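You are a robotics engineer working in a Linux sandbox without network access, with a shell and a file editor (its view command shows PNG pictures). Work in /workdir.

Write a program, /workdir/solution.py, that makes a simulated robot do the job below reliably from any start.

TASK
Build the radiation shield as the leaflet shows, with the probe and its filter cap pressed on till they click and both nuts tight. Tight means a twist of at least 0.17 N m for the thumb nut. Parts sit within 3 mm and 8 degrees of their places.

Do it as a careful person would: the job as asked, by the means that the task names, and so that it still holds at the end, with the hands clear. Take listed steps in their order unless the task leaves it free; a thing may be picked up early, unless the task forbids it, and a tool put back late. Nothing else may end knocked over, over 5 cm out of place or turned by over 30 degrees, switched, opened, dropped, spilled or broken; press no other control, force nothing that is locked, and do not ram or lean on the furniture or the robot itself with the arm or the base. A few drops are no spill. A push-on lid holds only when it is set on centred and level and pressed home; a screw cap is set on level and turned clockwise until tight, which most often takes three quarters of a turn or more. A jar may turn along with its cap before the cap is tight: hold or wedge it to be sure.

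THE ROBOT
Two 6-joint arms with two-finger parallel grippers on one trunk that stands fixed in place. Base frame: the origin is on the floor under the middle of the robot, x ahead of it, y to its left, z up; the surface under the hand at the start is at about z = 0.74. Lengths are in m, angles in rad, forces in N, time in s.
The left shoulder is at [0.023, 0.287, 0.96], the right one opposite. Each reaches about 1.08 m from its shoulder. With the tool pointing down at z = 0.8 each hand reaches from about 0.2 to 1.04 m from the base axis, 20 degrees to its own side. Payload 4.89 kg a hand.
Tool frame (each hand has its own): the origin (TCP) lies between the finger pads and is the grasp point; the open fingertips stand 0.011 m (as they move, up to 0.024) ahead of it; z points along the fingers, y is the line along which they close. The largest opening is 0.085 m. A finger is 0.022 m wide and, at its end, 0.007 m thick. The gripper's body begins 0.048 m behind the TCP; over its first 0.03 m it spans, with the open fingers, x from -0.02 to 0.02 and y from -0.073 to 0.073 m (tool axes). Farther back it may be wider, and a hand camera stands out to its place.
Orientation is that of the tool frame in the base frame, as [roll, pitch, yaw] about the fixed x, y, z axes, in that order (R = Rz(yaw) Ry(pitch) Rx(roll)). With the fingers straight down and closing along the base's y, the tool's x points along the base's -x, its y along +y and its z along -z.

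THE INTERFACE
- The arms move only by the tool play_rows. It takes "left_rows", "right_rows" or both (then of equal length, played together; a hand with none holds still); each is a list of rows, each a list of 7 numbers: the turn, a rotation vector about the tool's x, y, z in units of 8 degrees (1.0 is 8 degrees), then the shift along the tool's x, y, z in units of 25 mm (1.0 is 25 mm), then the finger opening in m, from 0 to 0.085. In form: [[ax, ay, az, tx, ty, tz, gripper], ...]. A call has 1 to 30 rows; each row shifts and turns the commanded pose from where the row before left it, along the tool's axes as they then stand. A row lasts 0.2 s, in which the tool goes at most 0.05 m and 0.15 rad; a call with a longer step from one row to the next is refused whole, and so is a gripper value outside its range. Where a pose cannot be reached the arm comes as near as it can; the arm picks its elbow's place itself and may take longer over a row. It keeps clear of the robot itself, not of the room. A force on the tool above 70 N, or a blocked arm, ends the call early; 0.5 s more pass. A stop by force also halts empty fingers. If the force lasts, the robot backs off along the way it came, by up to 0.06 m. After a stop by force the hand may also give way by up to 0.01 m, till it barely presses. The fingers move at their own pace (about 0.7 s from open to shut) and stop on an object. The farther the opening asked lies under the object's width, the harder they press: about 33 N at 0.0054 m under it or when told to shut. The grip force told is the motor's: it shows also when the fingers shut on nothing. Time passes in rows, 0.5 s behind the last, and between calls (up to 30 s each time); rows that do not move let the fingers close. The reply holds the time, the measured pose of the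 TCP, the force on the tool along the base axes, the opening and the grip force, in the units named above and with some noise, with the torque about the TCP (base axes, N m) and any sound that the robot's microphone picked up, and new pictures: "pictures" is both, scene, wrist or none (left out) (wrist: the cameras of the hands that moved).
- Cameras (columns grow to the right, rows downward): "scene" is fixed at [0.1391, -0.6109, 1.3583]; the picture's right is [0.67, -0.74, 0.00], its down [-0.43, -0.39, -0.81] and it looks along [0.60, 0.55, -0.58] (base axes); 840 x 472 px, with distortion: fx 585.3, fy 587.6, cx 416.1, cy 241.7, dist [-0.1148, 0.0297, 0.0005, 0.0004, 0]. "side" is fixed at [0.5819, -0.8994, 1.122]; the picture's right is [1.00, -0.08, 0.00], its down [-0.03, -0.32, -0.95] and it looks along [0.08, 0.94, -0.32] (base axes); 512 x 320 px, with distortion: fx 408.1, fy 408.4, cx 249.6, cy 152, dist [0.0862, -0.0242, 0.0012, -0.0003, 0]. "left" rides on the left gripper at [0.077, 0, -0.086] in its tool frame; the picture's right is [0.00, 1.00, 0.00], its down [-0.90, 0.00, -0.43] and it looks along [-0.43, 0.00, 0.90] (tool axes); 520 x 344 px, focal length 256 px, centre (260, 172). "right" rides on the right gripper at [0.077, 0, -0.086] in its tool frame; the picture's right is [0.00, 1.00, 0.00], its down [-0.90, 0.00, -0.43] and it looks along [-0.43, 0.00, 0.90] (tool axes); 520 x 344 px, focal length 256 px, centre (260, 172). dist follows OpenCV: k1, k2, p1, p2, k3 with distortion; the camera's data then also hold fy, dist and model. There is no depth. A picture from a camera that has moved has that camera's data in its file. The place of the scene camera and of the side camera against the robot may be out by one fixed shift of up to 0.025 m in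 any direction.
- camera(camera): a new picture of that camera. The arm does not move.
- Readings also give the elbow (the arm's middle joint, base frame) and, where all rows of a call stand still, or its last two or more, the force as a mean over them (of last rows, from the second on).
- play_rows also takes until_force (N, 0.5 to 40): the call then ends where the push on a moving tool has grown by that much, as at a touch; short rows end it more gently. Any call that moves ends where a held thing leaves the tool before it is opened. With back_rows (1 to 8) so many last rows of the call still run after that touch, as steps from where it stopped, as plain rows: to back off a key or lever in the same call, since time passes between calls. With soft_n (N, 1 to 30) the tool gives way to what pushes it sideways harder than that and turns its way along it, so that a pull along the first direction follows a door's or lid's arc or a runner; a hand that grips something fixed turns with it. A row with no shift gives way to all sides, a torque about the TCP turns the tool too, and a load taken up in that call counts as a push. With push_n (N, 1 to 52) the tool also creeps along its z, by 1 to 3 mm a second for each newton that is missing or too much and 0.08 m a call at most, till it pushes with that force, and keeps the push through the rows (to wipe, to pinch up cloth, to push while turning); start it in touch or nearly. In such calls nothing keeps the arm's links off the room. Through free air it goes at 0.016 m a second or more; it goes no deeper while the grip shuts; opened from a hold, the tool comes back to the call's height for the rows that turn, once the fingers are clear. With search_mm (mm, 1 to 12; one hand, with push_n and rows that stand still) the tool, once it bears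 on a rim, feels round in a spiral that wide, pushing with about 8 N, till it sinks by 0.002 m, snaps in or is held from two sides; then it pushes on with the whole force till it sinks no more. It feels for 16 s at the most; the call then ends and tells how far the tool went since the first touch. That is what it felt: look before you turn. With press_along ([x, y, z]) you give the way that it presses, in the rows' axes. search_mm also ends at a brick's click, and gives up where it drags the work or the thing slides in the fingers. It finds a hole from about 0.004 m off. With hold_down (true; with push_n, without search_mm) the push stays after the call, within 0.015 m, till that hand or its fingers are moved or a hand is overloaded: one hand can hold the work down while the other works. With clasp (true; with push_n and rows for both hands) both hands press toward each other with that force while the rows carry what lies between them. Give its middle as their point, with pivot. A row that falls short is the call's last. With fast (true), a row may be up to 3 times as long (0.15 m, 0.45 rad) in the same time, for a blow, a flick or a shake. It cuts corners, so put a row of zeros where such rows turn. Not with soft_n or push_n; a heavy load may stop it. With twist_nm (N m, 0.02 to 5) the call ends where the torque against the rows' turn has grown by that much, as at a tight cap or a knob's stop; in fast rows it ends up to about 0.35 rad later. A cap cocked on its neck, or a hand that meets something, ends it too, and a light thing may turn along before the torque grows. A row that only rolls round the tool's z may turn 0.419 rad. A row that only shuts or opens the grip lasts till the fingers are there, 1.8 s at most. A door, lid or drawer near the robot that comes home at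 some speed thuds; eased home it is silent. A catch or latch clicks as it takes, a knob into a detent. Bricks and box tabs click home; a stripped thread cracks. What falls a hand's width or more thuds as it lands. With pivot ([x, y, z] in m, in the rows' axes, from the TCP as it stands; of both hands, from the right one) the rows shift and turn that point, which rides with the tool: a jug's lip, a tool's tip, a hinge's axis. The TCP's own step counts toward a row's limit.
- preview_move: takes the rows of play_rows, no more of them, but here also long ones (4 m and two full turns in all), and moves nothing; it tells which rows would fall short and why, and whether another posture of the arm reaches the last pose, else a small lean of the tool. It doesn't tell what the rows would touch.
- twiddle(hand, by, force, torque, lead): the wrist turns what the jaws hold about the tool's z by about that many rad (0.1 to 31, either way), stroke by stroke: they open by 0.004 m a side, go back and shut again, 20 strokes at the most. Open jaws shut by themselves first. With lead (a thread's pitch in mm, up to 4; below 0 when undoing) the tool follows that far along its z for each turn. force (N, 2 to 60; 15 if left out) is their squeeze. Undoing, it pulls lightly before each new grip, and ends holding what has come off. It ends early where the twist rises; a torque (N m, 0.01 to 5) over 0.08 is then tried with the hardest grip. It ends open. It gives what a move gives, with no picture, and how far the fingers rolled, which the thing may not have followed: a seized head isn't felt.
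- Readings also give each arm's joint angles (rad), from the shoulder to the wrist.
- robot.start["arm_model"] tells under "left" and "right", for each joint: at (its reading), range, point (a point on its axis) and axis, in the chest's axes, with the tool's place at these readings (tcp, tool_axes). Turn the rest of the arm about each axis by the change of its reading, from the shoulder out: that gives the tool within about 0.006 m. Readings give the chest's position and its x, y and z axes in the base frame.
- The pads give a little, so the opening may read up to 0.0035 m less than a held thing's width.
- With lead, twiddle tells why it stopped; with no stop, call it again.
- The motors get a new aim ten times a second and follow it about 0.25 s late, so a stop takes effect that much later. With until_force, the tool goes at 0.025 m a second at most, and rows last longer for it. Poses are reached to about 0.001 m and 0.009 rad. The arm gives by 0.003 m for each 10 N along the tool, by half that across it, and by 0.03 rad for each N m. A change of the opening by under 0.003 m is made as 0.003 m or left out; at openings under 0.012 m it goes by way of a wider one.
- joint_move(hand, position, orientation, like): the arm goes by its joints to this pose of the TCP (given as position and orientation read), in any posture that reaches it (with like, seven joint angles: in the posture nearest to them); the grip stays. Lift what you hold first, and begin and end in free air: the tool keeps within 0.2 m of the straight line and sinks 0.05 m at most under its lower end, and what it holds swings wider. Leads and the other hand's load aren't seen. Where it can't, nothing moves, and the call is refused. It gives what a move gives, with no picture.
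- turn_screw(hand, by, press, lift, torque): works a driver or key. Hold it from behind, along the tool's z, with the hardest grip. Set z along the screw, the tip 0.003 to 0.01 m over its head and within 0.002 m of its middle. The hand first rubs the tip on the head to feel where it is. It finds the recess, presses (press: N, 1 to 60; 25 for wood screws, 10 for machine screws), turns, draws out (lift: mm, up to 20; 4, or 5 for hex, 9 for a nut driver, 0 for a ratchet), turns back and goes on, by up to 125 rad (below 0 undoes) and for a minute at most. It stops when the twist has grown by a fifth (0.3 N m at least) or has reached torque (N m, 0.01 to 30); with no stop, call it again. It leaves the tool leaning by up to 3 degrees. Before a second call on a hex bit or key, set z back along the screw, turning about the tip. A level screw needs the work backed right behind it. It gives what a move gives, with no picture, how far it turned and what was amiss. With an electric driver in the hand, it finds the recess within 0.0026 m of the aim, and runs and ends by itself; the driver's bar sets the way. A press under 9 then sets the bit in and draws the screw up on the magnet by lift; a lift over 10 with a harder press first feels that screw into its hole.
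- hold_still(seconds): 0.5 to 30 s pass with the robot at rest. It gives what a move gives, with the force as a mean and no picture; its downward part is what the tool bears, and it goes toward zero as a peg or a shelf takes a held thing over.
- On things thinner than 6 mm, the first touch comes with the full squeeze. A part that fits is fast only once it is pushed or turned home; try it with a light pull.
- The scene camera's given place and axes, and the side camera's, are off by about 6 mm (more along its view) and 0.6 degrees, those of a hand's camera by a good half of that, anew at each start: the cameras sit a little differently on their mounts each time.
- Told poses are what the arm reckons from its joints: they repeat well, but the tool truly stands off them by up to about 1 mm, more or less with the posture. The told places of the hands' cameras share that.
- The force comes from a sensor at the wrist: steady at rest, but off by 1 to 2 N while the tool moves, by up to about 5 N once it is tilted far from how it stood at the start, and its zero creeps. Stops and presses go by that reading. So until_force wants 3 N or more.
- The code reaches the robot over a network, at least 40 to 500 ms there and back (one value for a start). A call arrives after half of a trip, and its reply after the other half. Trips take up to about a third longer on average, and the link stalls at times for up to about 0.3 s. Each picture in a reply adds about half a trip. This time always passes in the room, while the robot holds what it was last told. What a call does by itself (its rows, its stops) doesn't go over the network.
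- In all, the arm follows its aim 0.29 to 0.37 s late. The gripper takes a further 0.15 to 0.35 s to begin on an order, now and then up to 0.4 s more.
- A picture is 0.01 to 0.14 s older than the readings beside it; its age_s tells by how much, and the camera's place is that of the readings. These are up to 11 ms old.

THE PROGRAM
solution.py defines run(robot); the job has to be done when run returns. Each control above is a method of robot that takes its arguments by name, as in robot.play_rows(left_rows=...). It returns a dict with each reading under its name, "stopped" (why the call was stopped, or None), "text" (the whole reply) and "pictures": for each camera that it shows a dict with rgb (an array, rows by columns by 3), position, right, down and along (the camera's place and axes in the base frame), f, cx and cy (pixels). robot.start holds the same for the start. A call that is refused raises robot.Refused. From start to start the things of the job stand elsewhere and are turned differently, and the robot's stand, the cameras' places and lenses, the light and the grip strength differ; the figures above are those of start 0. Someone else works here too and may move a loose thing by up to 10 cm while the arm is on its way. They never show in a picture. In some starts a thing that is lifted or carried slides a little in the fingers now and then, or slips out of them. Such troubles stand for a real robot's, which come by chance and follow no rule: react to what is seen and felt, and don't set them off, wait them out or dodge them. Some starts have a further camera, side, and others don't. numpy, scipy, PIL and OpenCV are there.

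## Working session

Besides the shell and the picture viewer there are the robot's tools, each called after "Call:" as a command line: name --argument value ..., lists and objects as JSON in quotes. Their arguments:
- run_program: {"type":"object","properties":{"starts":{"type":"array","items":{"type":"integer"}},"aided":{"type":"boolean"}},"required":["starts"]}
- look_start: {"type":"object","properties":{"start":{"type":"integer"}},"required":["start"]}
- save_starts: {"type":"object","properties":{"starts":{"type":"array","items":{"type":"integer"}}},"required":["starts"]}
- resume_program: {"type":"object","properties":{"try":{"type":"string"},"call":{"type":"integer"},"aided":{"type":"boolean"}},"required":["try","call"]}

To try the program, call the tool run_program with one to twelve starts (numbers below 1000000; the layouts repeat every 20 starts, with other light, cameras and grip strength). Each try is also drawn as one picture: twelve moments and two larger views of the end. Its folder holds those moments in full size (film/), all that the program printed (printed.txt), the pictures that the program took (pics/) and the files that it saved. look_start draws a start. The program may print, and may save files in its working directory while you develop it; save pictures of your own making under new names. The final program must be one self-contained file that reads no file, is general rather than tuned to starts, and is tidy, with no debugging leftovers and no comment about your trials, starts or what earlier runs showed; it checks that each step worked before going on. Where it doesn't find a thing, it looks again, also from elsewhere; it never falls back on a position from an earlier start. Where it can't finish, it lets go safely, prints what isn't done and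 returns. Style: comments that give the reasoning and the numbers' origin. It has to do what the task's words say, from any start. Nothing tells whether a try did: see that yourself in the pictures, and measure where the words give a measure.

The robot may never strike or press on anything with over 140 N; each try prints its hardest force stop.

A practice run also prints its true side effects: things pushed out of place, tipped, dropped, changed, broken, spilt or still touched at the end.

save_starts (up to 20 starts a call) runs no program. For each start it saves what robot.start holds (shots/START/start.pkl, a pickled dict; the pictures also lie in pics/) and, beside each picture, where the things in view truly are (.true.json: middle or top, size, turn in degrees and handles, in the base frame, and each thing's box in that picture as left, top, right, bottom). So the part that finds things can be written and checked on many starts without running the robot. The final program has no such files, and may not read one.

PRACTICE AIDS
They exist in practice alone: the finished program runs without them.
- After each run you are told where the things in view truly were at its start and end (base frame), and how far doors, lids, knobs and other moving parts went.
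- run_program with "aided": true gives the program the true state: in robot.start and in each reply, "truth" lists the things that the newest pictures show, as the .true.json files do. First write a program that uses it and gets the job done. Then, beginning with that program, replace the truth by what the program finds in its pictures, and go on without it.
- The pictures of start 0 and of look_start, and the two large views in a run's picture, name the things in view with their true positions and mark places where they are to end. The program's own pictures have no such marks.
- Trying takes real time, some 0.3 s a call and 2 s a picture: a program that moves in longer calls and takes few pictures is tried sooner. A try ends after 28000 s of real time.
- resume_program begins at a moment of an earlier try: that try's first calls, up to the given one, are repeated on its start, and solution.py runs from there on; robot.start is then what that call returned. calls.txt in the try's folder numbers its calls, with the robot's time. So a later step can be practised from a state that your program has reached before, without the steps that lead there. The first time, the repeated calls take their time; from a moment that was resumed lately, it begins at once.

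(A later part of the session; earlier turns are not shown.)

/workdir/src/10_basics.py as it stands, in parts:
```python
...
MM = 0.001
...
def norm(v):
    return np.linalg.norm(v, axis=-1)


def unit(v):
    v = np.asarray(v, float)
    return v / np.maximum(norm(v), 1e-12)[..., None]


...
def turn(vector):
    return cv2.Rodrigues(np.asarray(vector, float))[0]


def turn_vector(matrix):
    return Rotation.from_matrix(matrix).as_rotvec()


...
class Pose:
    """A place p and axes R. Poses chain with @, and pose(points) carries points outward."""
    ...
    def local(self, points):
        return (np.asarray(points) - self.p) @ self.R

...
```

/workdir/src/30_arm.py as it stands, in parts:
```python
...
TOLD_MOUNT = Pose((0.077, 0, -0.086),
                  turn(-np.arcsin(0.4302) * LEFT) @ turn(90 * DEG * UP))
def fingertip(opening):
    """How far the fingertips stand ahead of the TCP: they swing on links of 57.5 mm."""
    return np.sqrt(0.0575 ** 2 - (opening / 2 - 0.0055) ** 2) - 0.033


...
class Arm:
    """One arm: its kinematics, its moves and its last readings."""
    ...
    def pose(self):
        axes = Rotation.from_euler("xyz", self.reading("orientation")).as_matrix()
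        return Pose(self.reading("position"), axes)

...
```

Call:
run_program --starts '[10,11,12,13,14,15,16,17,18,19]'

```text
start 10: the program ran to its end; ended at 93 s after 31 calls; force stops 0; side effects: none; picture: runs/011_start10/film.png
truly, at the start (base frame, m): rod spacer middle [0.769, -0.166, 0.757], turned -144.0 degrees; rod spacer middle [0.673, -0.158, 0.757], turned 126.0 degrees; louvre plate middle [0.688, 0.337, 0.757], turned 89.0 degrees; rod spacer middle [0.628, -0.354, 0.757], turned 176.0 degrees; rod spacer middle [0.766, -0.26, 0.757], turned -25.0 degrees; louvre plate middle [0.651, 0.072, 0.757], turned -168.0 degrees; rod spacer middle [0.885, -0.275, 0.757], turned 55.0 degrees; rod spacer middle [0.717, -0.314, 0.757], turned 5.0 degrees; louvre plate middle [0.917, 0.284, 0.757], turned 105.0 degrees; rod spacer middle [0.667, -0.193, 0.757], turned 107.0 degrees; rod spacer middle [0.655, -0.413, 0.747], turned -159.0 degrees; louvre plate middle [0.845, 0.135, 0.757], turned -90.0 degrees; rod spacer middle [0.625, -0.295, 0.757], turned -67.0 degrees; rod spacer middle [0.923, -0.308, 0.757], turned -163.0 degrees; shield roof middle [0.885, -0.146, 0.763], turned 5.0 degrees; air probe middle [0.732, -0.241, 0.758], turned 78.0 degrees
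truly, at the end (base frame, m): rod spacer middle [0.769, -0.166, 0.757], turned -144.0 degrees; rod spacer middle [0.673, -0.158, 0.757], turned 126.0 degrees; louvre plate middle [0.688, 0.337, 0.757], turned 89.0 degrees; rod spacer middle [0.628, -0.354, 0.757], turned 176.0 degrees; rod spacer middle [0.766, -0.26, 0.757], turned -25.0 degrees; louvre plate middle [0.651, 0.072, 0.757], turned -168.0 degrees; rod spacer middle [0.885, -0.275, 0.757], turned 55.0 degrees; rod spacer middle [0.717, -0.314, 0.757], turned 5.0 degrees; louvre plate middle [0.917, 0.284, 0.757], turned 105.0 degrees; rod spacer middle [0.667, -0.193, 0.757], turned 107.0 degrees; rod spacer middle [0.655, -0.413, 0.747], turned -159.0 degrees; louvre plate middle [0.845, 0.135, 0.757], turned -90.0 degrees; rod spacer middle [0.625, -0.295, 0.757], turned -67.0 degrees; rod spacer middle [0.923, -0.308, 0.757], turned -163.0 degrees; shield roof middle [0.885, -0.146, 0.763], turned 5.0 degrees; air probe middle [0.732, -0.241, 0.758], turned 78.0 degrees
begin 9851.272287607193
[ 0.6156 -0.361   0.75  ] [0.9151 0.3386 0.75  ]
end 80.6344666481018 92.9

start 11: the program ran to its end; ended at 83 s after 31 calls; force stops 0; side effects: none; picture: runs/011_start11/film.png
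truly, at the start (base frame, m): rod spacer middle [0.808, -0.058, 0.757], turned 99.0 degrees; rod spacer middle [0.576, -0.038, 0.757], turned -149.0 degrees; louvre plate middle [0.562, 0.328, 0.757], turned -6.0 degrees; rod spacer middle [0.529, -0.309, 0.757], turned 11.0 degrees; rod spacer middle [0.636, -0.228, 0.757], turned 120.0 degrees; louvre plate middle [0.537, 0.108, 0.757], turned -35.0 degrees; rod spacer middle [0.564, -0.21, 0.757], turned 12.0 degrees; rod spacer middle [0.842, -0.186, 0.746], turned -93.0 degrees; louvre plate middle [0.745, 0.28, 0.757], turned -90.0 degrees; rod spacer middle [0.526, -0.218, 0.757], turned -127.0 degrees; rod spacer middle [0.622, -0.194, 0.757], turned 18.0 degrees; louvre plate middle [0.691, 0.151, 0.757], turned -180.0 degrees; rod spacer middle [0.654, -0.185, 0.757], turned 108.0 degrees; rod spacer middle [0.861, -0.286, 0.747], turned -118.0 degrees; shield roof middle [0.745, -0.17, 0.763], turned -90.0 degrees; air probe middle [0.525, -0.343, 0.758], turned -20.0 degrees
truly, at the end (base frame, m): rod spacer middle [0.808, -0.058, 0.757], turned 99.0 degrees; rod spacer middle [0.576, -0.038, 0.757], turned -149.0 degrees; louvre plate middle [0.562, 0.328, 0.757], turned -6.0 degrees; rod spacer middle [0.529, -0.309, 0.757], turned 11.0 degrees; rod spacer middle [0.636, -0.228, 0.757], turned 120.0 degrees; louvre plate middle [0.537, 0.108, 0.757], turned -35.0 degrees; rod spacer middle [0.564, -0.21, 0.757], turned 12.0 degrees; rod spacer middle [0.842, -0.186, 0.746], turned -93.0 degrees; louvre plate middle [0.745, 0.28, 0.757], turned -90.0 degrees; rod spacer middle [0.526, -0.218, 0.757], turned -127.0 degrees; rod spacer middle [0.622, -0.194, 0.757], turned 18.0 degrees; louvre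 plate middle [0.691, 0.151, 0.757], turned -180.0 degrees; rod spacer middle [0.654, -0.185, 0.757], turned 108.0 degrees; rod spacer middle [0.861, -0.286, 0.747], turned -118.0 degrees; shield roof middle [0.745, -0.17, 0.763], turned -90.0 degrees; air probe middle [0.525, -0.343, 0.758], turned -20.0 degrees
begin 9871.151933908463
[ 0.5108 -0.3614  0.75  ] [0.8076 0.3317 0.75  ]
end 76.06412315368652 83.3

start 12: the program ran to its end; ended at 85 s after 31 calls; force stops 0; side effects: none; picture: runs/011_start12/film.png
truly, at the start (base frame, m): rod spacer middle [0.501, -0.054, 0.747], turned -158.0 degrees; rod spacer middle [0.823, -0.154, 0.757], turned -7.0 degrees; louvre plate middle [0.609, 0.355, 0.756], turned 9.0 degrees; rod spacer middle [0.517, -0.355, 0.757], turned -139.0 degrees; rod spacer middle [0.68, -0.25, 0.757], turned -147.0 degrees; louvre plate middle [0.595, 0.135, 0.757], turned -90.0 degrees; rod spacer middle [0.633, -0.223, 0.757], turned -21.0 degrees; rod spacer middle [0.639, -0.178, 0.757], turned 27.0 degrees; louvre plate middle [0.745, 0.28, 0.757], turned -90.0 degrees; rod spacer middle [0.573, -0.199, 0.757], turned -76.0 degrees; rod spacer middle [0.597, -0.241, 0.757], turned -18.0 degrees; louvre plate middle [0.745, 0.135, 0.757], turned -90.0 degrees; rod spacer middle [0.541, -0.213, 0.757], turned -96.0 degrees; rod spacer middle [0.688, -0.329, 0.757], turned -134.0 degrees; shield roof middle [0.745, -0.17, 0.763], turned -90.0 degrees; air probe middle [0.714, -0.253, 0.758], turned 79.0 degrees
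truly, at the end (base frame, m): rod spacer middle [0.501, -0.054, 0.747], turned -158.0 degrees; rod spacer middle [0.823, -0.154, 0.757], turned -7.0 degrees; louvre plate middle [0.609, 0.355, 0.756], turned 9.0 degrees; rod spacer middle [0.517, -0.355, 0.757], turned -139.0 degrees; rod spacer middle [0.68, -0.25, 0.757], turned -147.0 degrees; louvre plate middle [0.595, 0.135, 0.757], turned -90.0 degrees; rod spacer middle [0.633, -0.223, 0.757], turned -21.0 degrees; rod spacer middle [0.639, -0.178, 0.757], turned 27.0 degrees; louvre plate middle [0.745, 0.28, 0.757], turned -90.0 degrees; rod spacer middle [0.573, -0.199, 0.757], turned -76.0 degrees; rod spacer middle [0.597, -0.241, 0.757], turned -18.0 degrees; louvre plate middle [0.745, 0.135, 0.757], turned -90.0 degrees; rod spacer middle [0.541, -0.213, 0.757], turned -96.0 degrees; rod spacer middle [0.688, -0.329, 0.757], turned -134.0 degrees; shield roof middle [0.745, -0.17, 0.763], turned -90.0 degrees; air probe middle [0.714, -0.253, 0.758], turned 79.0 degrees
begin 9849.790669679642
[ 0.5123 -0.355   0.75  ] [0.8087 0.331  0.75  ]
end 78.59907817840576 85.0

start 13: the program ran to its end; ended at 92 s after 31 calls; force stops 0; side effects: none; picture: runs/011_start13/film.png
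truly, at the start (base frame, m): rod spacer middle [0.916, -0.049, 0.757], turned 136.0 degrees; rod spacer middle [0.762, -0.143, 0.757], turned -109.0 degrees; louvre plate middle [0.728, 0.361, 0.755], turned -164.0 degrees; rod spacer middle [0.629, -0.325, 0.757], turned -123.0 degrees; rod spacer middle [0.761, -0.222, 0.757], turned 32.0 degrees; louvre plate middle [0.649, -0.033, 0.757], turned -173.0 degrees; rod spacer middle [0.824, -0.259, 0.757], turned -15.0 degrees; rod spacer middle [0.659, -0.285, 0.757], turned 139.0 degrees; louvre plate middle [0.925, 0.287, 0.757], turned -1.0 degrees; rod spacer middle [0.779, -0.275, 0.757], turned -81.0 degrees; rod spacer middle [0.925, -0.196, 0.757], turned -58.0 degrees; louvre plate middle [0.802, 0.138, 0.757], turned 112.0 degrees; rod spacer middle [0.624, -0.364, 0.757], turned 58.0 degrees; rod spacer middle [0.742, -0.391, 0.747], turned 93.0 degrees; shield roof middle [0.845, -0.17, 0.763], turned -90.0 degrees; air probe middle [0.887, -0.274, 0.758], turned 132.0 degrees
truly, at the end (base frame, m): rod spacer middle [0.916, -0.049, 0.757], turned 136.0 degrees; rod spacer middle [0.762, -0.143, 0.757], turned -109.0 degrees; louvre plate middle [0.728, 0.361, 0.755], turned -164.0 degrees; rod spacer middle [0.629, -0.325, 0.757], turned -123.0 degrees; rod spacer middle [0.761, -0.222, 0.757], turned 32.0 degrees; louvre plate middle [0.649, -0.033, 0.757], turned -173.0 degrees; rod spacer middle [0.824, -0.259, 0.757], turned -15.0 degrees; rod spacer middle [0.659, -0.285, 0.757], turned 139.0 degrees; louvre plate middle [0.925, 0.287, 0.757], turned -1.0 degrees; rod spacer middle [0.779, -0.275, 0.757], turned -81.0 degrees; rod spacer middle [0.925, -0.196, 0.757], turned -58.0 degrees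; louvre plate middle [0.802, 0.138, 0.757], turned 112.0 degrees; rod spacer middle [0.624, -0.364, 0.757], turned 58.0 degrees; rod spacer middle [0.742, -0.391, 0.747], turned 93.0 degrees; shield roof middle [0.845, -0.17, 0.763], turned -90.0 degrees; air probe middle [0.887, -0.274, 0.758], turned 132.0 degrees
begin 9825.428736686707
[ 0.6136 -0.351   0.75  ] [0.9063 0.3362 0.75  ]
end 82.9728593826294 91.5

start 14: the program ran to its end; ended at 81 s after 31 calls; force stops 0; side effects: none; picture: runs/011_start14/film.png
truly, at the start (base frame, m): rod spacer middle [0.493, -0.304, 0.746], turned 90.0 degrees; rod spacer middle [0.821, 0.114, 0.757], turned 36.0 degrees; louvre plate middle [0.569, 0.313, 0.757], turned -179.0 degrees; rod spacer middle [0.57, -0.291, 0.757], turned 166.0 degrees; rod spacer middle [0.566, -0.227, 0.757], turned 118.0 degrees; louvre plate middle [0.553, 0.105, 0.757], turned -109.0 degrees; rod spacer middle [0.546, -0.418, 0.747], turned 83.0 degrees; rod spacer middle [0.524, -0.265, 0.757], turned 14.0 degrees; louvre plate middle [0.767, 0.236, 0.757], turned -126.0 degrees; rod spacer middle [0.538, -0.175, 0.757], turned 114.0 degrees; rod spacer middle [0.65, -0.2, 0.757], turned -15.0 degrees; louvre plate middle [0.545, -0.048, 0.757], turned -179.0 degrees; rod spacer middle [0.654, -0.245, 0.757], turned -39.0 degrees; rod spacer middle [0.594, -0.41, 0.747], turned 134.0 degrees; shield roof middle [0.745, -0.17, 0.763], turned -90.0 degrees; air probe middle [0.531, -0.208, 0.758], turned 10.0 degrees
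truly, at the end (base frame, m): rod spacer middle [0.493, -0.304, 0.746], turned 90.0 degrees; rod spacer middle [0.821, 0.114, 0.757], turned 36.0 degrees; louvre plate middle [0.569, 0.313, 0.757], turned -179.0 degrees; rod spacer middle [0.57, -0.291, 0.757], turned 166.0 degrees; rod spacer middle [0.566, -0.227, 0.757], turned 118.0 degrees; louvre plate middle [0.553, 0.105, 0.757], turned -109.0 degrees; rod spacer middle [0.546, -0.418, 0.747], turned 83.0 degrees; rod spacer middle [0.524, -0.265, 0.757], turned 14.0 degrees; louvre plate middle [0.767, 0.236, 0.757], turned -126.0 degrees; rod spacer middle [0.538, -0.175, 0.757], turned 114.0 degrees; rod spacer middle [0.65, -0.2, 0.757], turned -15.0 degrees; louvre plate middle [0.545, -0.048, 0.757], turned -179.0 degrees; rod spacer middle [0.654, -0.245, 0.757], turned -39.0 degrees; rod spacer middle [0.594, -0.41, 0.747], turned 134.0 degrees; shield roof middle [0.745, -0.17, 0.763], turned -90.0 degrees; air probe middle [0.531, -0.208, 0.758], turned 10.0 degrees
begin 9827.66290974617
[ 0.5175 -0.3581  0.75  ] [0.8233 0.3423 0.75  ]
end 76.37236070632935 80.9

start 15: the program ran to its end; ended at 84 s after 31 calls; force stops 0; side effects: none; picture: runs/011_start15/film.png
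truly, at the start (base frame, m): rod spacer middle [0.589, -0.131, 0.747], turned 155.0 degrees; rod spacer middle [0.251, -0.297, 0.747], turned -17.0 degrees; louvre plate middle [0.342, 0.307, 0.757], turned -173.0 degrees; rod spacer middle [0.374, -0.275, 0.757], turned -92.0 degrees; rod spacer middle [0.407, -0.247, 0.757], turned -171.0 degrees; louvre plate middle [0.303, 0.075, 0.757], turned 113.0 degrees; rod spacer middle [0.291, -0.392, 0.747], turned 48.0 degrees; rod spacer middle [0.37, -0.301, 0.757], turned 176.0 degrees; louvre plate middle [0.563, 0.291, 0.757], turned -93.0 degrees; rod spacer middle [0.369, -0.248, 0.757], turned 89.0 degrees; rod spacer middle [0.379, -0.185, 0.757], turned -93.0 degrees; louvre plate middle [0.495, 0.135, 0.757], turned -90.0 degrees; rod spacer middle [0.296, -0.226, 0.757], turned -50.0 degrees; rod spacer middle [0.59, -0.349, 0.747], turned -1.0 degrees; shield roof middle [0.495, -0.17, 0.763], turned -90.0 degrees; air probe middle [0.618, -0.248, 0.748], turned -173.0 degrees
truly, at the end (base frame, m): rod spacer middle [0.589, -0.131, 0.747], turned 155.0 degrees; rod spacer middle [0.251, -0.297, 0.747], turned -17.0 degrees; louvre plate middle [0.342, 0.307, 0.757], turned -173.0 degrees; rod spacer middle [0.374, -0.275, 0.757], turned -92.0 degrees; rod spacer middle [0.407, -0.247, 0.757], turned -171.0 degrees; louvre plate middle [0.303, 0.075, 0.757], turned 113.0 degrees; rod spacer middle [0.291, -0.392, 0.747], turned 48.0 degrees; rod spacer middle [0.37, -0.301, 0.757], turned 176.0 degrees; louvre plate middle [0.563, 0.291, 0.757], turned -93.0 degrees; rod spacer middle [0.369, -0.248, 0.757], turned 89.0 degrees; rod spacer middle [0.379, -0.185, 0.757], turned -93.0 degrees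; louvre plate middle [0.495, 0.135, 0.757], turned -90.0 degrees; rod spacer middle [0.296, -0.226, 0.757], turned -50.0 degrees; rod spacer middle [0.59, -0.349, 0.747], turned -1.0 degrees; shield roof middle [0.495, -0.17, 0.763], turned -90.0 degrees; air probe middle [0.618, -0.248, 0.748], turned -173.0 degrees
begin 9824.569056510925
[ 0.2622 -0.3625  0.75  ] [0.5687 0.3378 0.75  ]
end 78.10151267051697 84.3

start 16: the program ran to its end; ended at 83 s after 31 calls; force stops 0; side effects: none; picture: runs/011_start16/film.png
truly, at the start (base frame, m): rod spacer middle [0.603, -0.082, 0.757], turned -170.0 degrees; rod spacer middle [0.324, 0.148, 0.757], turned -161.0 degrees; louvre plate middle [0.384, 0.313, 0.757], turned -59.0 degrees; rod spacer middle [0.332, -0.351, 0.757], turned 72.0 degrees; rod spacer middle [0.62, -0.251, 0.757], turned -98.0 degrees; louvre plate middle [0.345, 0.04, 0.757], turned -20.0 degrees; rod spacer middle [0.343, -0.283, 0.757], turned -2.0 degrees; rod spacer middle [0.392, -0.306, 0.757], turned 111.0 degrees; louvre plate middle [0.576, 0.287, 0.757], turned -111.0 degrees; rod spacer middle [0.395, -0.223, 0.757], turned 178.0 degrees; rod spacer middle [0.59, -0.186, 0.757], turned -114.0 degrees; louvre plate middle [0.545, 0.135, 0.757], turned -90.0 degrees; rod spacer middle [0.359, -0.221, 0.757], turned 52.0 degrees; rod spacer middle [0.56, -0.322, 0.757], turned 179.0 degrees; shield roof middle [0.509, -0.154, 0.763], turned 176.0 degrees; air probe middle [0.52, -0.258, 0.758], turned 105.0 degrees
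truly, at the end (base frame, m): rod spacer middle [0.603, -0.082, 0.757], turned -170.0 degrees; rod spacer middle [0.324, 0.148, 0.757], turned -161.0 degrees; louvre plate middle [0.384, 0.313, 0.757], turned -59.0 degrees; rod spacer middle [0.332, -0.351, 0.757], turned 72.0 degrees; rod spacer middle [0.62, -0.251, 0.757], turned -98.0 degrees; louvre plate middle [0.345, 0.04, 0.757], turned -20.0 degrees; rod spacer middle [0.343, -0.283, 0.757], turned -2.0 degrees; rod spacer middle [0.392, -0.306, 0.757], turned 111.0 degrees; louvre plate middle [0.576, 0.287, 0.757], turned -111.0 degrees; rod spacer middle [0.395, -0.223, 0.757], turned 178.0 degrees; rod spacer middle [0.59, -0.186, 0.757], turned -114.0 degrees; louvre plate middle [0.545, 0.135, 0.757], turned -90.0 degrees; rod spacer middle [0.359, -0.221, 0.757], turned 52.0 degrees; rod spacer middle [0.56, -0.322, 0.757], turned 179.0 degrees; shield roof middle [0.509, -0.154, 0.763], turned 176.0 degrees; air probe middle [0.52, -0.258, 0.758], turned 105.0 degrees
begin 9827.385021686554
[ 0.3182 -0.3614  0.75  ] [0.6241 0.3353 0.75  ]
end 77.25632119178772 82.6

start 17: the program ran to its end; ended at 82 s after 31 calls; force stops 0; side effects: none; picture: runs/011_start17/film.png
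truly, at the start (base frame, m): rod spacer middle [0.795, -0.031, 0.757], turned 146.0 degrees; rod spacer middle [0.842, -0.074, 0.746], turned 91.0 degrees; louvre plate middle [0.559, 0.368, 0.754], turned -52.0 degrees; rod spacer middle [0.656, -0.257, 0.757], turned 153.0 degrees; rod spacer middle [0.544, -0.278, 0.757], turned -178.0 degrees; louvre plate middle [0.53, -0.083, 0.757], turned 137.0 degrees; rod spacer middle [0.638, -0.299, 0.757], turned -74.0 degrees; rod spacer middle [0.638, -0.204, 0.757], turned 99.0 degrees; louvre plate middle [0.745, 0.28, 0.757], turned -90.0 degrees; rod spacer middle [0.517, -0.209, 0.757], turned 21.0 degrees; rod spacer middle [0.517, -0.383, 0.747], turned 99.0 degrees; louvre plate middle [0.745, 0.135, 0.757], turned -90.0 degrees; rod spacer middle [0.597, -0.307, 0.757], turned 56.0 degrees; rod spacer middle [0.646, -0.396, 0.747], turned 38.0 degrees; shield roof middle [0.766, -0.172, 0.763], turned 0.0 degrees; air probe middle [0.601, -0.268, 0.758], turned 75.0 degrees
truly, at the end (base frame, m): rod spacer middle [0.795, -0.031, 0.757], turned 146.0 degrees; rod spacer middle [0.842, -0.074, 0.746], turned 91.0 degrees; louvre plate middle [0.559, 0.368, 0.754], turned -52.0 degrees; rod spacer middle [0.656, -0.257, 0.757], turned 153.0 degrees; rod spacer middle [0.544, -0.278, 0.757], turned -178.0 degrees; louvre plate middle [0.53, -0.083, 0.757], turned 137.0 degrees; rod spacer middle [0.638, -0.299, 0.757], turned -74.0 degrees; rod spacer middle [0.638, -0.204, 0.757], turned 99.0 degrees; louvre plate middle [0.745, 0.28, 0.757], turned -90.0 degrees; rod spacer middle [0.517, -0.209, 0.757], turned 21.0 degrees; rod spacer middle [0.517, -0.383, 0.747], turned 99.0 degrees; louvre plate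 middle [0.745, 0.135, 0.757], turned -90.0 degrees; rod spacer middle [0.597, -0.307, 0.757], turned 56.0 degrees; rod spacer middle [0.646, -0.396, 0.747], turned 38.0 degrees; shield roof middle [0.766, -0.172, 0.763], turned 0.0 degrees; air probe middle [0.601, -0.268, 0.758], turned 75.0 degrees
begin 9851.383647680283
[ 0.5152 -0.3599  0.75  ] [0.814  0.3292 0.75  ]
end 75.4747724533081 81.6

start 18: the program ran to its end; ended at 81 s after 31 calls; force stops 0; side effects: none; picture: runs/011_start18/film.png
truly, at the start (base frame, m): rod spacer middle [0.364, -0.086, 0.757], turned -103.0 degrees; rod spacer middle [0.397, -0.117, 0.757], turned 71.0 degrees; louvre plate middle [0.483, 0.243, 0.757], turned -161.0 degrees; rod spacer middle [0.698, -0.235, 0.746], turned -94.0 degrees; rod spacer middle [0.394, -0.326, 0.757], turned -175.0 degrees; louvre plate middle [0.396, 0.025, 0.757], turned 46.0 degrees; rod spacer middle [0.37, -0.456, 0.747], turned 114.0 degrees; rod spacer middle [0.374, -0.226, 0.757], turned -58.0 degrees; louvre plate middle [0.683, 0.239, 0.757], turned 172.0 degrees; rod spacer middle [0.516, -0.298, 0.757], turned 121.0 degrees; rod spacer middle [0.625, -0.312, 0.757], turned 69.0 degrees; louvre plate middle [0.639, 0.091, 0.757], turned -115.0 degrees; rod spacer middle [0.432, -0.236, 0.757], turned -56.0 degrees; rod spacer middle [0.655, -0.437, 0.746], turned 2.0 degrees; shield roof middle [0.595, -0.22, 0.763], turned -90.0 degrees; air probe middle [0.438, -0.33, 0.758], turned 46.0 degrees
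truly, at the end (base frame, m): rod spacer middle [0.364, -0.086, 0.757], turned -103.0 degrees; rod spacer middle [0.397, -0.117, 0.757], turned 71.0 degrees; louvre plate middle [0.483, 0.243, 0.757], turned -161.0 degrees; rod spacer middle [0.698, -0.235, 0.746], turned -94.0 degrees; rod spacer middle [0.394, -0.326, 0.757], turned -175.0 degrees; louvre plate middle [0.396, 0.025, 0.757], turned 46.0 degrees; rod spacer middle [0.37, -0.456, 0.747], turned 114.0 degrees; rod spacer middle [0.374, -0.226, 0.757], turned -58.0 degrees; louvre plate middle [0.683, 0.239, 0.757], turned 172.0 degrees; rod spacer middle [0.516, -0.298, 0.757], turned 121.0 degrees; rod spacer middle [0.625, -0.312, 0.757], turned 69.0 degrees; louvre plate middle [0.639, 0.091, 0.757], turned -115.0 degrees; rod spacer middle [0.432, -0.236, 0.757], turned -56.0 degrees; rod spacer middle [0.655, -0.437, 0.746], turned 2.0 degrees; shield roof middle [0.595, -0.22, 0.763], turned -90.0 degrees; air probe middle [0.438, -0.33, 0.758], turned 46.0 degrees
begin 9850.44524550438
[ 0.3701 -0.405   0.75  ] [0.6703 0.2889 0.75  ]
end 75.38538980484009 81.2

start 19: the program ran to its end; ended at 89 s after 31 calls; force stops 0; side effects: none; picture: runs/011_start19/film.png
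truly, at the start (base frame, m): rod spacer middle [0.532, -0.134, 0.757], turned -150.0 degrees; rod spacer middle [0.486, 0.055, 0.746], turned -4.0 degrees; louvre plate middle [0.579, 0.345, 0.757], turned -179.0 degrees; rod spacer middle [0.725, -0.298, 0.757], turned -2.0 degrees; rod spacer middle [0.827, -0.235, 0.757], turned 28.0 degrees; louvre plate middle [0.595, 0.135, 0.757], turned -90.0 degrees; rod spacer middle [0.516, -0.305, 0.757], turned -36.0 degrees; rod spacer middle [0.561, -0.211, 0.757], turned -25.0 degrees; louvre plate middle [0.758, 0.274, 0.757], turned 171.0 degrees; rod spacer middle [0.559, -0.394, 0.747], turned -4.0 degrees; rod spacer middle [0.658, -0.248, 0.757], turned 59.0 degrees; louvre plate middle [0.79, 0.133, 0.757], turned 91.0 degrees; rod spacer middle [0.595, -0.181, 0.757], turned 44.0 degrees; rod spacer middle [0.815, -0.396, 0.747], turned -172.0 degrees; shield roof middle [0.745, -0.17, 0.763], turned -90.0 degrees; air probe middle [0.825, -0.263, 0.758], turned 86.0 degrees
truly, at the end (base frame, m): rod spacer middle [0.532, -0.134, 0.757], turned -150.0 degrees; rod spacer middle [0.486, 0.055, 0.746], turned -4.0 degrees; louvre plate middle [0.579, 0.345, 0.757], turned -179.0 degrees; rod spacer middle [0.725, -0.298, 0.757], turned -2.0 degrees; rod spacer middle [0.827, -0.235, 0.757], turned 28.0 degrees; louvre plate middle [0.595, 0.135, 0.757], turned -90.0 degrees; rod spacer middle [0.516, -0.305, 0.757], turned -36.0 degrees; rod spacer middle [0.561, -0.211, 0.757], turned -25.0 degrees; louvre plate middle [0.758, 0.274, 0.757], turned 171.0 degrees; rod spacer middle [0.559, -0.394, 0.747], turned -4.0 degrees; rod spacer middle [0.658, -0.248, 0.757], turned 59.0 degrees; louvre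 plate middle [0.79, 0.133, 0.757], turned 91.0 degrees; rod spacer middle [0.595, -0.181, 0.757], turned 44.0 degrees; rod spacer middle [0.815, -0.396, 0.747], turned -172.0 degrees; shield roof middle [0.745, -0.17, 0.763], turned -90.0 degrees; air probe middle [0.825, -0.263, 0.758], turned 86.0 degrees
begin 9870.605445623398
[ 0.5184 -0.361   0.75  ] [0.8235 0.3372 0.75  ]
end 76.23192477226257 88.5
```

```bash
cd /workdir; cat > src/40_views.py <<'E'
# ---------------------------------------------------------------------------------------------
# Pictures
# ---------------------------------------------------------------------------------------------

def grown(image, radius):
    """The image with each cell raised to the highest value within the radius."""
    a = np.arange(-int(radius), int(radius) + 1)
    return cv2.dilate(image, np.uint8(np.hypot(*np.meshgrid(a, a)) <= radius + 0.3))


def gripper_boxes(opening):
    """Boxes (low corner, high corner) round the fingers, their links and the palm, in tool axes."""
    y, z = opening / 2 / MM, fingertip(opening) / MM
    half = [((-11, y, z - 38), (11, y + 7.5, z)),
            ((-8, y, z - 40), (8, y + 14, z - 6)),
            ((-15, y + 4, z - 62), (15, y + 30, z - 40)),
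            ((-20, 0, -100), (20, y / 4 + 65, -48))]
    mirrored = [((a[0], -b[1], a[2]), (b[0], -a[1], b[2])) for a, b in half]
    return np.array(half + mirrored) * MM


class View:
    """A hand camera's picture with the pose it was taken from."""

    def __init__(self, arm):
        picture = arm.reply["pictures"][arm.side]
        # The camera's axes are told more finely than the tool's orientation.
        axes = turn(turn_vector(np.c_[picture["right"], picture["down"], picture["along"]]))
        self.arm, self.tool = arm, Pose(arm.pose.p, axes @ TOLD_MOUNT.R.T)
        self.rgb, self.f = picture["rgb"], picture["f"]
        self.centre = np.array([picture["cx"], picture["cy"]]) - 0.5
        self.smooth = cv2.GaussianBlur(np.float32(self.rgb), (0, 0), 0.7)
        self.free = np.ones(self.rgb.shape[:2], np.uint8)
        for box in gripper_boxes(arm.width):
            corners = self.pixels(self.tool(list(itertools.product(*box.T))))
            cv2.fillConvexPoly(self.free, cv2.convexHull(np.int32(corners)), 0)

    @property
    def camera(self):
        return self.tool @ self.arm.mount

    def pixels(self, points):
        seen = self.camera.local(points)
        return self.centre + self.f * seen[..., :2] / np.maximum(seen[..., 2:], MM)

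    def rays(self, pixels):
        return unit(np.c_[(pixels - self.centre) / self.f, np.ones(len(pixels))] @ self.camera.R.T)
E
cat > off.py <<'E'
# offline helpers: load the sources and replay logged pictures as Views
import os; os.environ['OMP_NUM_THREADS']='1'
import glob,pickle,json,time,sys
for _f in sorted(glob.glob('/workdir/src/*.py')): exec(compile(open(_f).read(),_f,'exec'))
np.set_printoptions(precision=2,suppress=True,linewidth=190)
def readlog(run):
    f=open(run+'/log.pkl','rb'); out=[]
    while True:
        try: out.append(pickle.load(f))
        except Exception: return out
class Fake: pass
def load(run):
    L=readlog(run); r=Fake(); r.start=L[0][2]; arms={h:Arm(r,h) for h in('left','right')}; V=[]
    for i,(n,kw,rep,t) in enumerate(L):
        if n=='play_rows' and kw.get('pictures'):
            a=arms['left' if 'left_rows' in kw else 'right']; a.reply=rep; v=View(a); v.tag=L[i+1][2][0] if i+1<len(L) and L[i+1][0]=='note' else ''; v.i=i; v.reply=rep; V.append(v)
    return arms,V
def survey_run(s): return 'runs/%s_start%d'%('010' if s<10 else '011',s)
def truth(s):
    T={}
    for f in glob.glob(f'shots/{s%20}/pics/*.true.json'):
        for t in json.load(open(f))['things']: T[(t['name'],*t['centre'])]=t
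    return list(T.values())
def montage(ims,cols,out='v/a.png'):
    h=max(i.shape[0] for i in ims);w=max(i.shape[1] for i in ims)
    ims=[cv2.copyMakeBorder(np.uint8(np.clip(i,0,255)),0,h-i.shape[0]+2,0,w-i.shape[1]+2,0) for i in ims]
    while len(ims)%cols: ims.append(ims[0]*0)
    cv2.imwrite(out,np.vstack([np.hstack(ims[i:i+cols]) for i in range(0,len(ims),cols)])[...,::-1])
E
cat > /tmp/a.py <<'E'
exec(open('off.py').read())
import warnings; warnings.simplefilter('ignore')
ims=[]
for s in (0,5,8,15,17,18):
    arms,V=load(survey_run(s)); x0=np.mean([v.tool.p[0] for v in V if v.tag=='survey'])
    X,Y=np.meshgrid(np.arange(x0+.33,x0-.22,-.0015),np.arange(.5,-.6,-.0015),indexing='ij'); P=np.dstack([X,Y,0*X+.752]); S=[]
    for v in V[2:]:
        uv=np.float32(v.pixels(P)); im=cv2.remap(v.smooth,uv,None,1); ok=(cv2.remap(v.free,uv,None,0)>0)&(norm((P-v.camera.p)[...,:2])<0.28); im[~ok]=np.nan; S.append(im)
    ims.append(np.nan_to_num(np.nanmedian(S,0)))
    if s==0: v=V[3]; a=v.rgb.copy(); a[v.free==0,0]=200; cv2.imwrite('v/b.png',a[::-1,::-1,::-1])
montage(ims,2)
E
python3 /tmp/a.py
```

```text
(no output)
```

View /workdir/v/a.png

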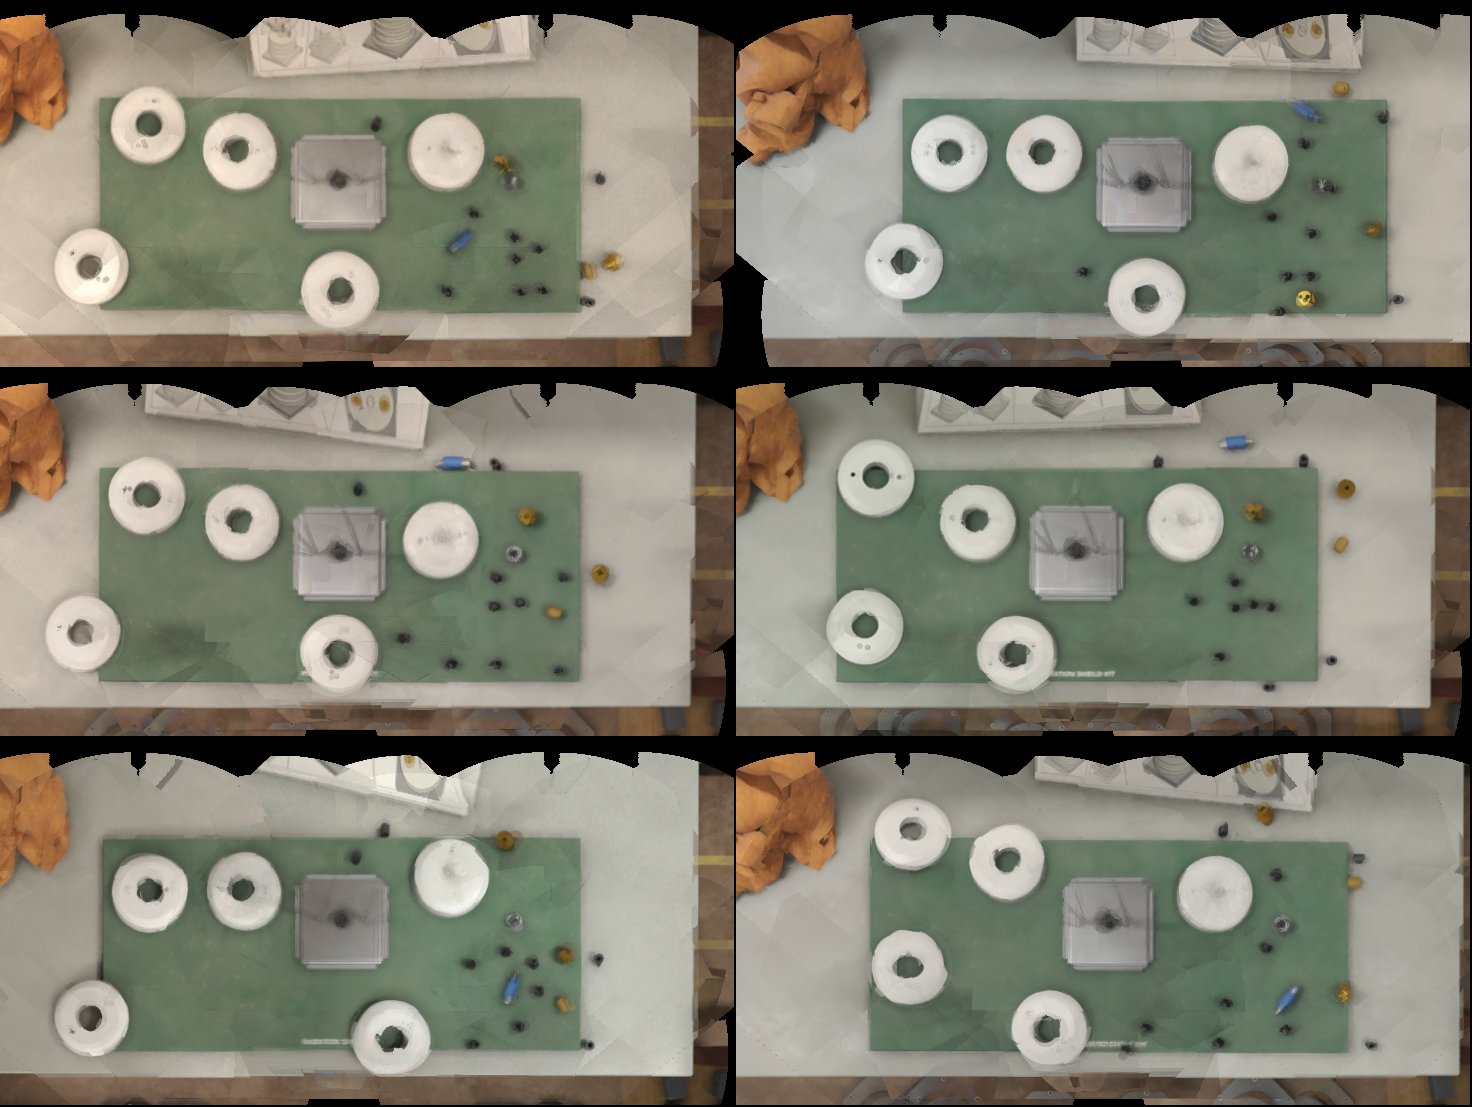

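View /workdir/v/b.png

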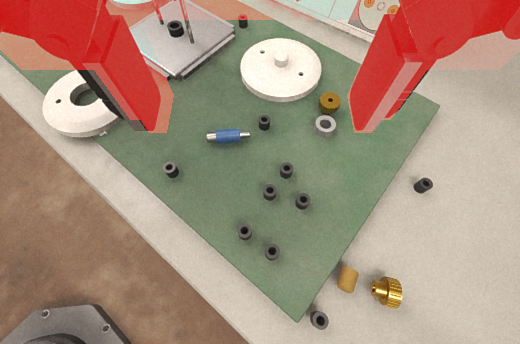

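```bash
cd /workdir; python3 -c "
import pickle
for f in ('geo9.pkl','geo9lin.pkl'):
    print({k:round(float(v),2) for k,v in pickle.load(open(f,'rb'))[1].items()})"
cat > /tmp/a.py <<'E'
exec(open('off.py').read())
L=[(h,t,d) for h,t,d in pickle.load(open('runs/004_start9/log.pkl','rb')) if d['pictures']]
ims=[cv2.resize(d['pictures'][h]['rgb'][132:212,220:300][::-1,::-1],None,fx=3,fy=3,interpolation=cv2.INTER_CUBIC) for h,t,d in L if h=='right'][:21]
arms,V=load(survey_run(0))
for v in V[3:6]:
    u=v.pixels(np.array([.683,-.418,.75])).astype(int); ims.append(cv2.resize(cv2.getRectSubPix(v.rgb,(60,60),tuple(map(float,u)))[::-1,::-1],None,fx=4,fy=4,interpolation=cv2.INTER_CUBIC))
montage(ims,6)
E
python3 /tmp/a.py
```

```text
{'sr': 6.96, 'sb': 3.7, 'sh': 13.76, 'pr': 55.59, 'pk': 9.62, 'pt': 44.0, 'ph': 14.58, 'pb': 19.68, 'pc': 4.56, 'hy': 32.99, 'hr': 3.33, 'kr': 7.74, 'kh': 28.44, 'br': 8.03, 'b0': 10.56, 'b1': 38.32, 'ur': 5.87, 'tr': 2.94, 'th': 50.05, 'cr': 7.95, 'ch': 19.94, 'cb': 5.26, 'nr': 12.58, 'nh': 19.94, 'nc': 9.15, 'ncr': 7.24, 'nb': 3.19, 'gr': 12.02, 'gb': 7.7, 'gh': 11.76, 'kor': 10.9, 'koh': 11.69, 'kob': 7.28, 'rr': 2.86, 'rh': 99.96, 'ry': 32.9, 'bw': 60.0}
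{'sr': 6.98, 'sb': 3.99, 'sh': 13.92, 'pr': 55.54, 'pk': 9.66, 'pt': 44.0, 'ph': 14.63, 'pb': 19.73, 'pc': 4.64, 'hy': 32.99, 'hr': 3.47, 'kr': 8.03, 'kh': 28.18, 'br': 7.98, 'b0': 10.45, 'b1': 38.05, 'ur': 5.86, 'tr': 2.79, 'th': 50.04, 'cr': 7.98, 'ch': 19.99, 'cb': 5.35, 'nr': 12.61, 'nh': 19.89, 'nc': 9.08, 'ncr': 7.39, 'nb': 3.24, 'gr': 12.01, 'gb': 7.86, 'gh': 12.05, 'kor': 10.92, 'koh': 11.85, 'kob': 7.39, 'rr': 2.88, 'rh': 99.94, 'ry': 32.91, 'bw': 60.0}
```

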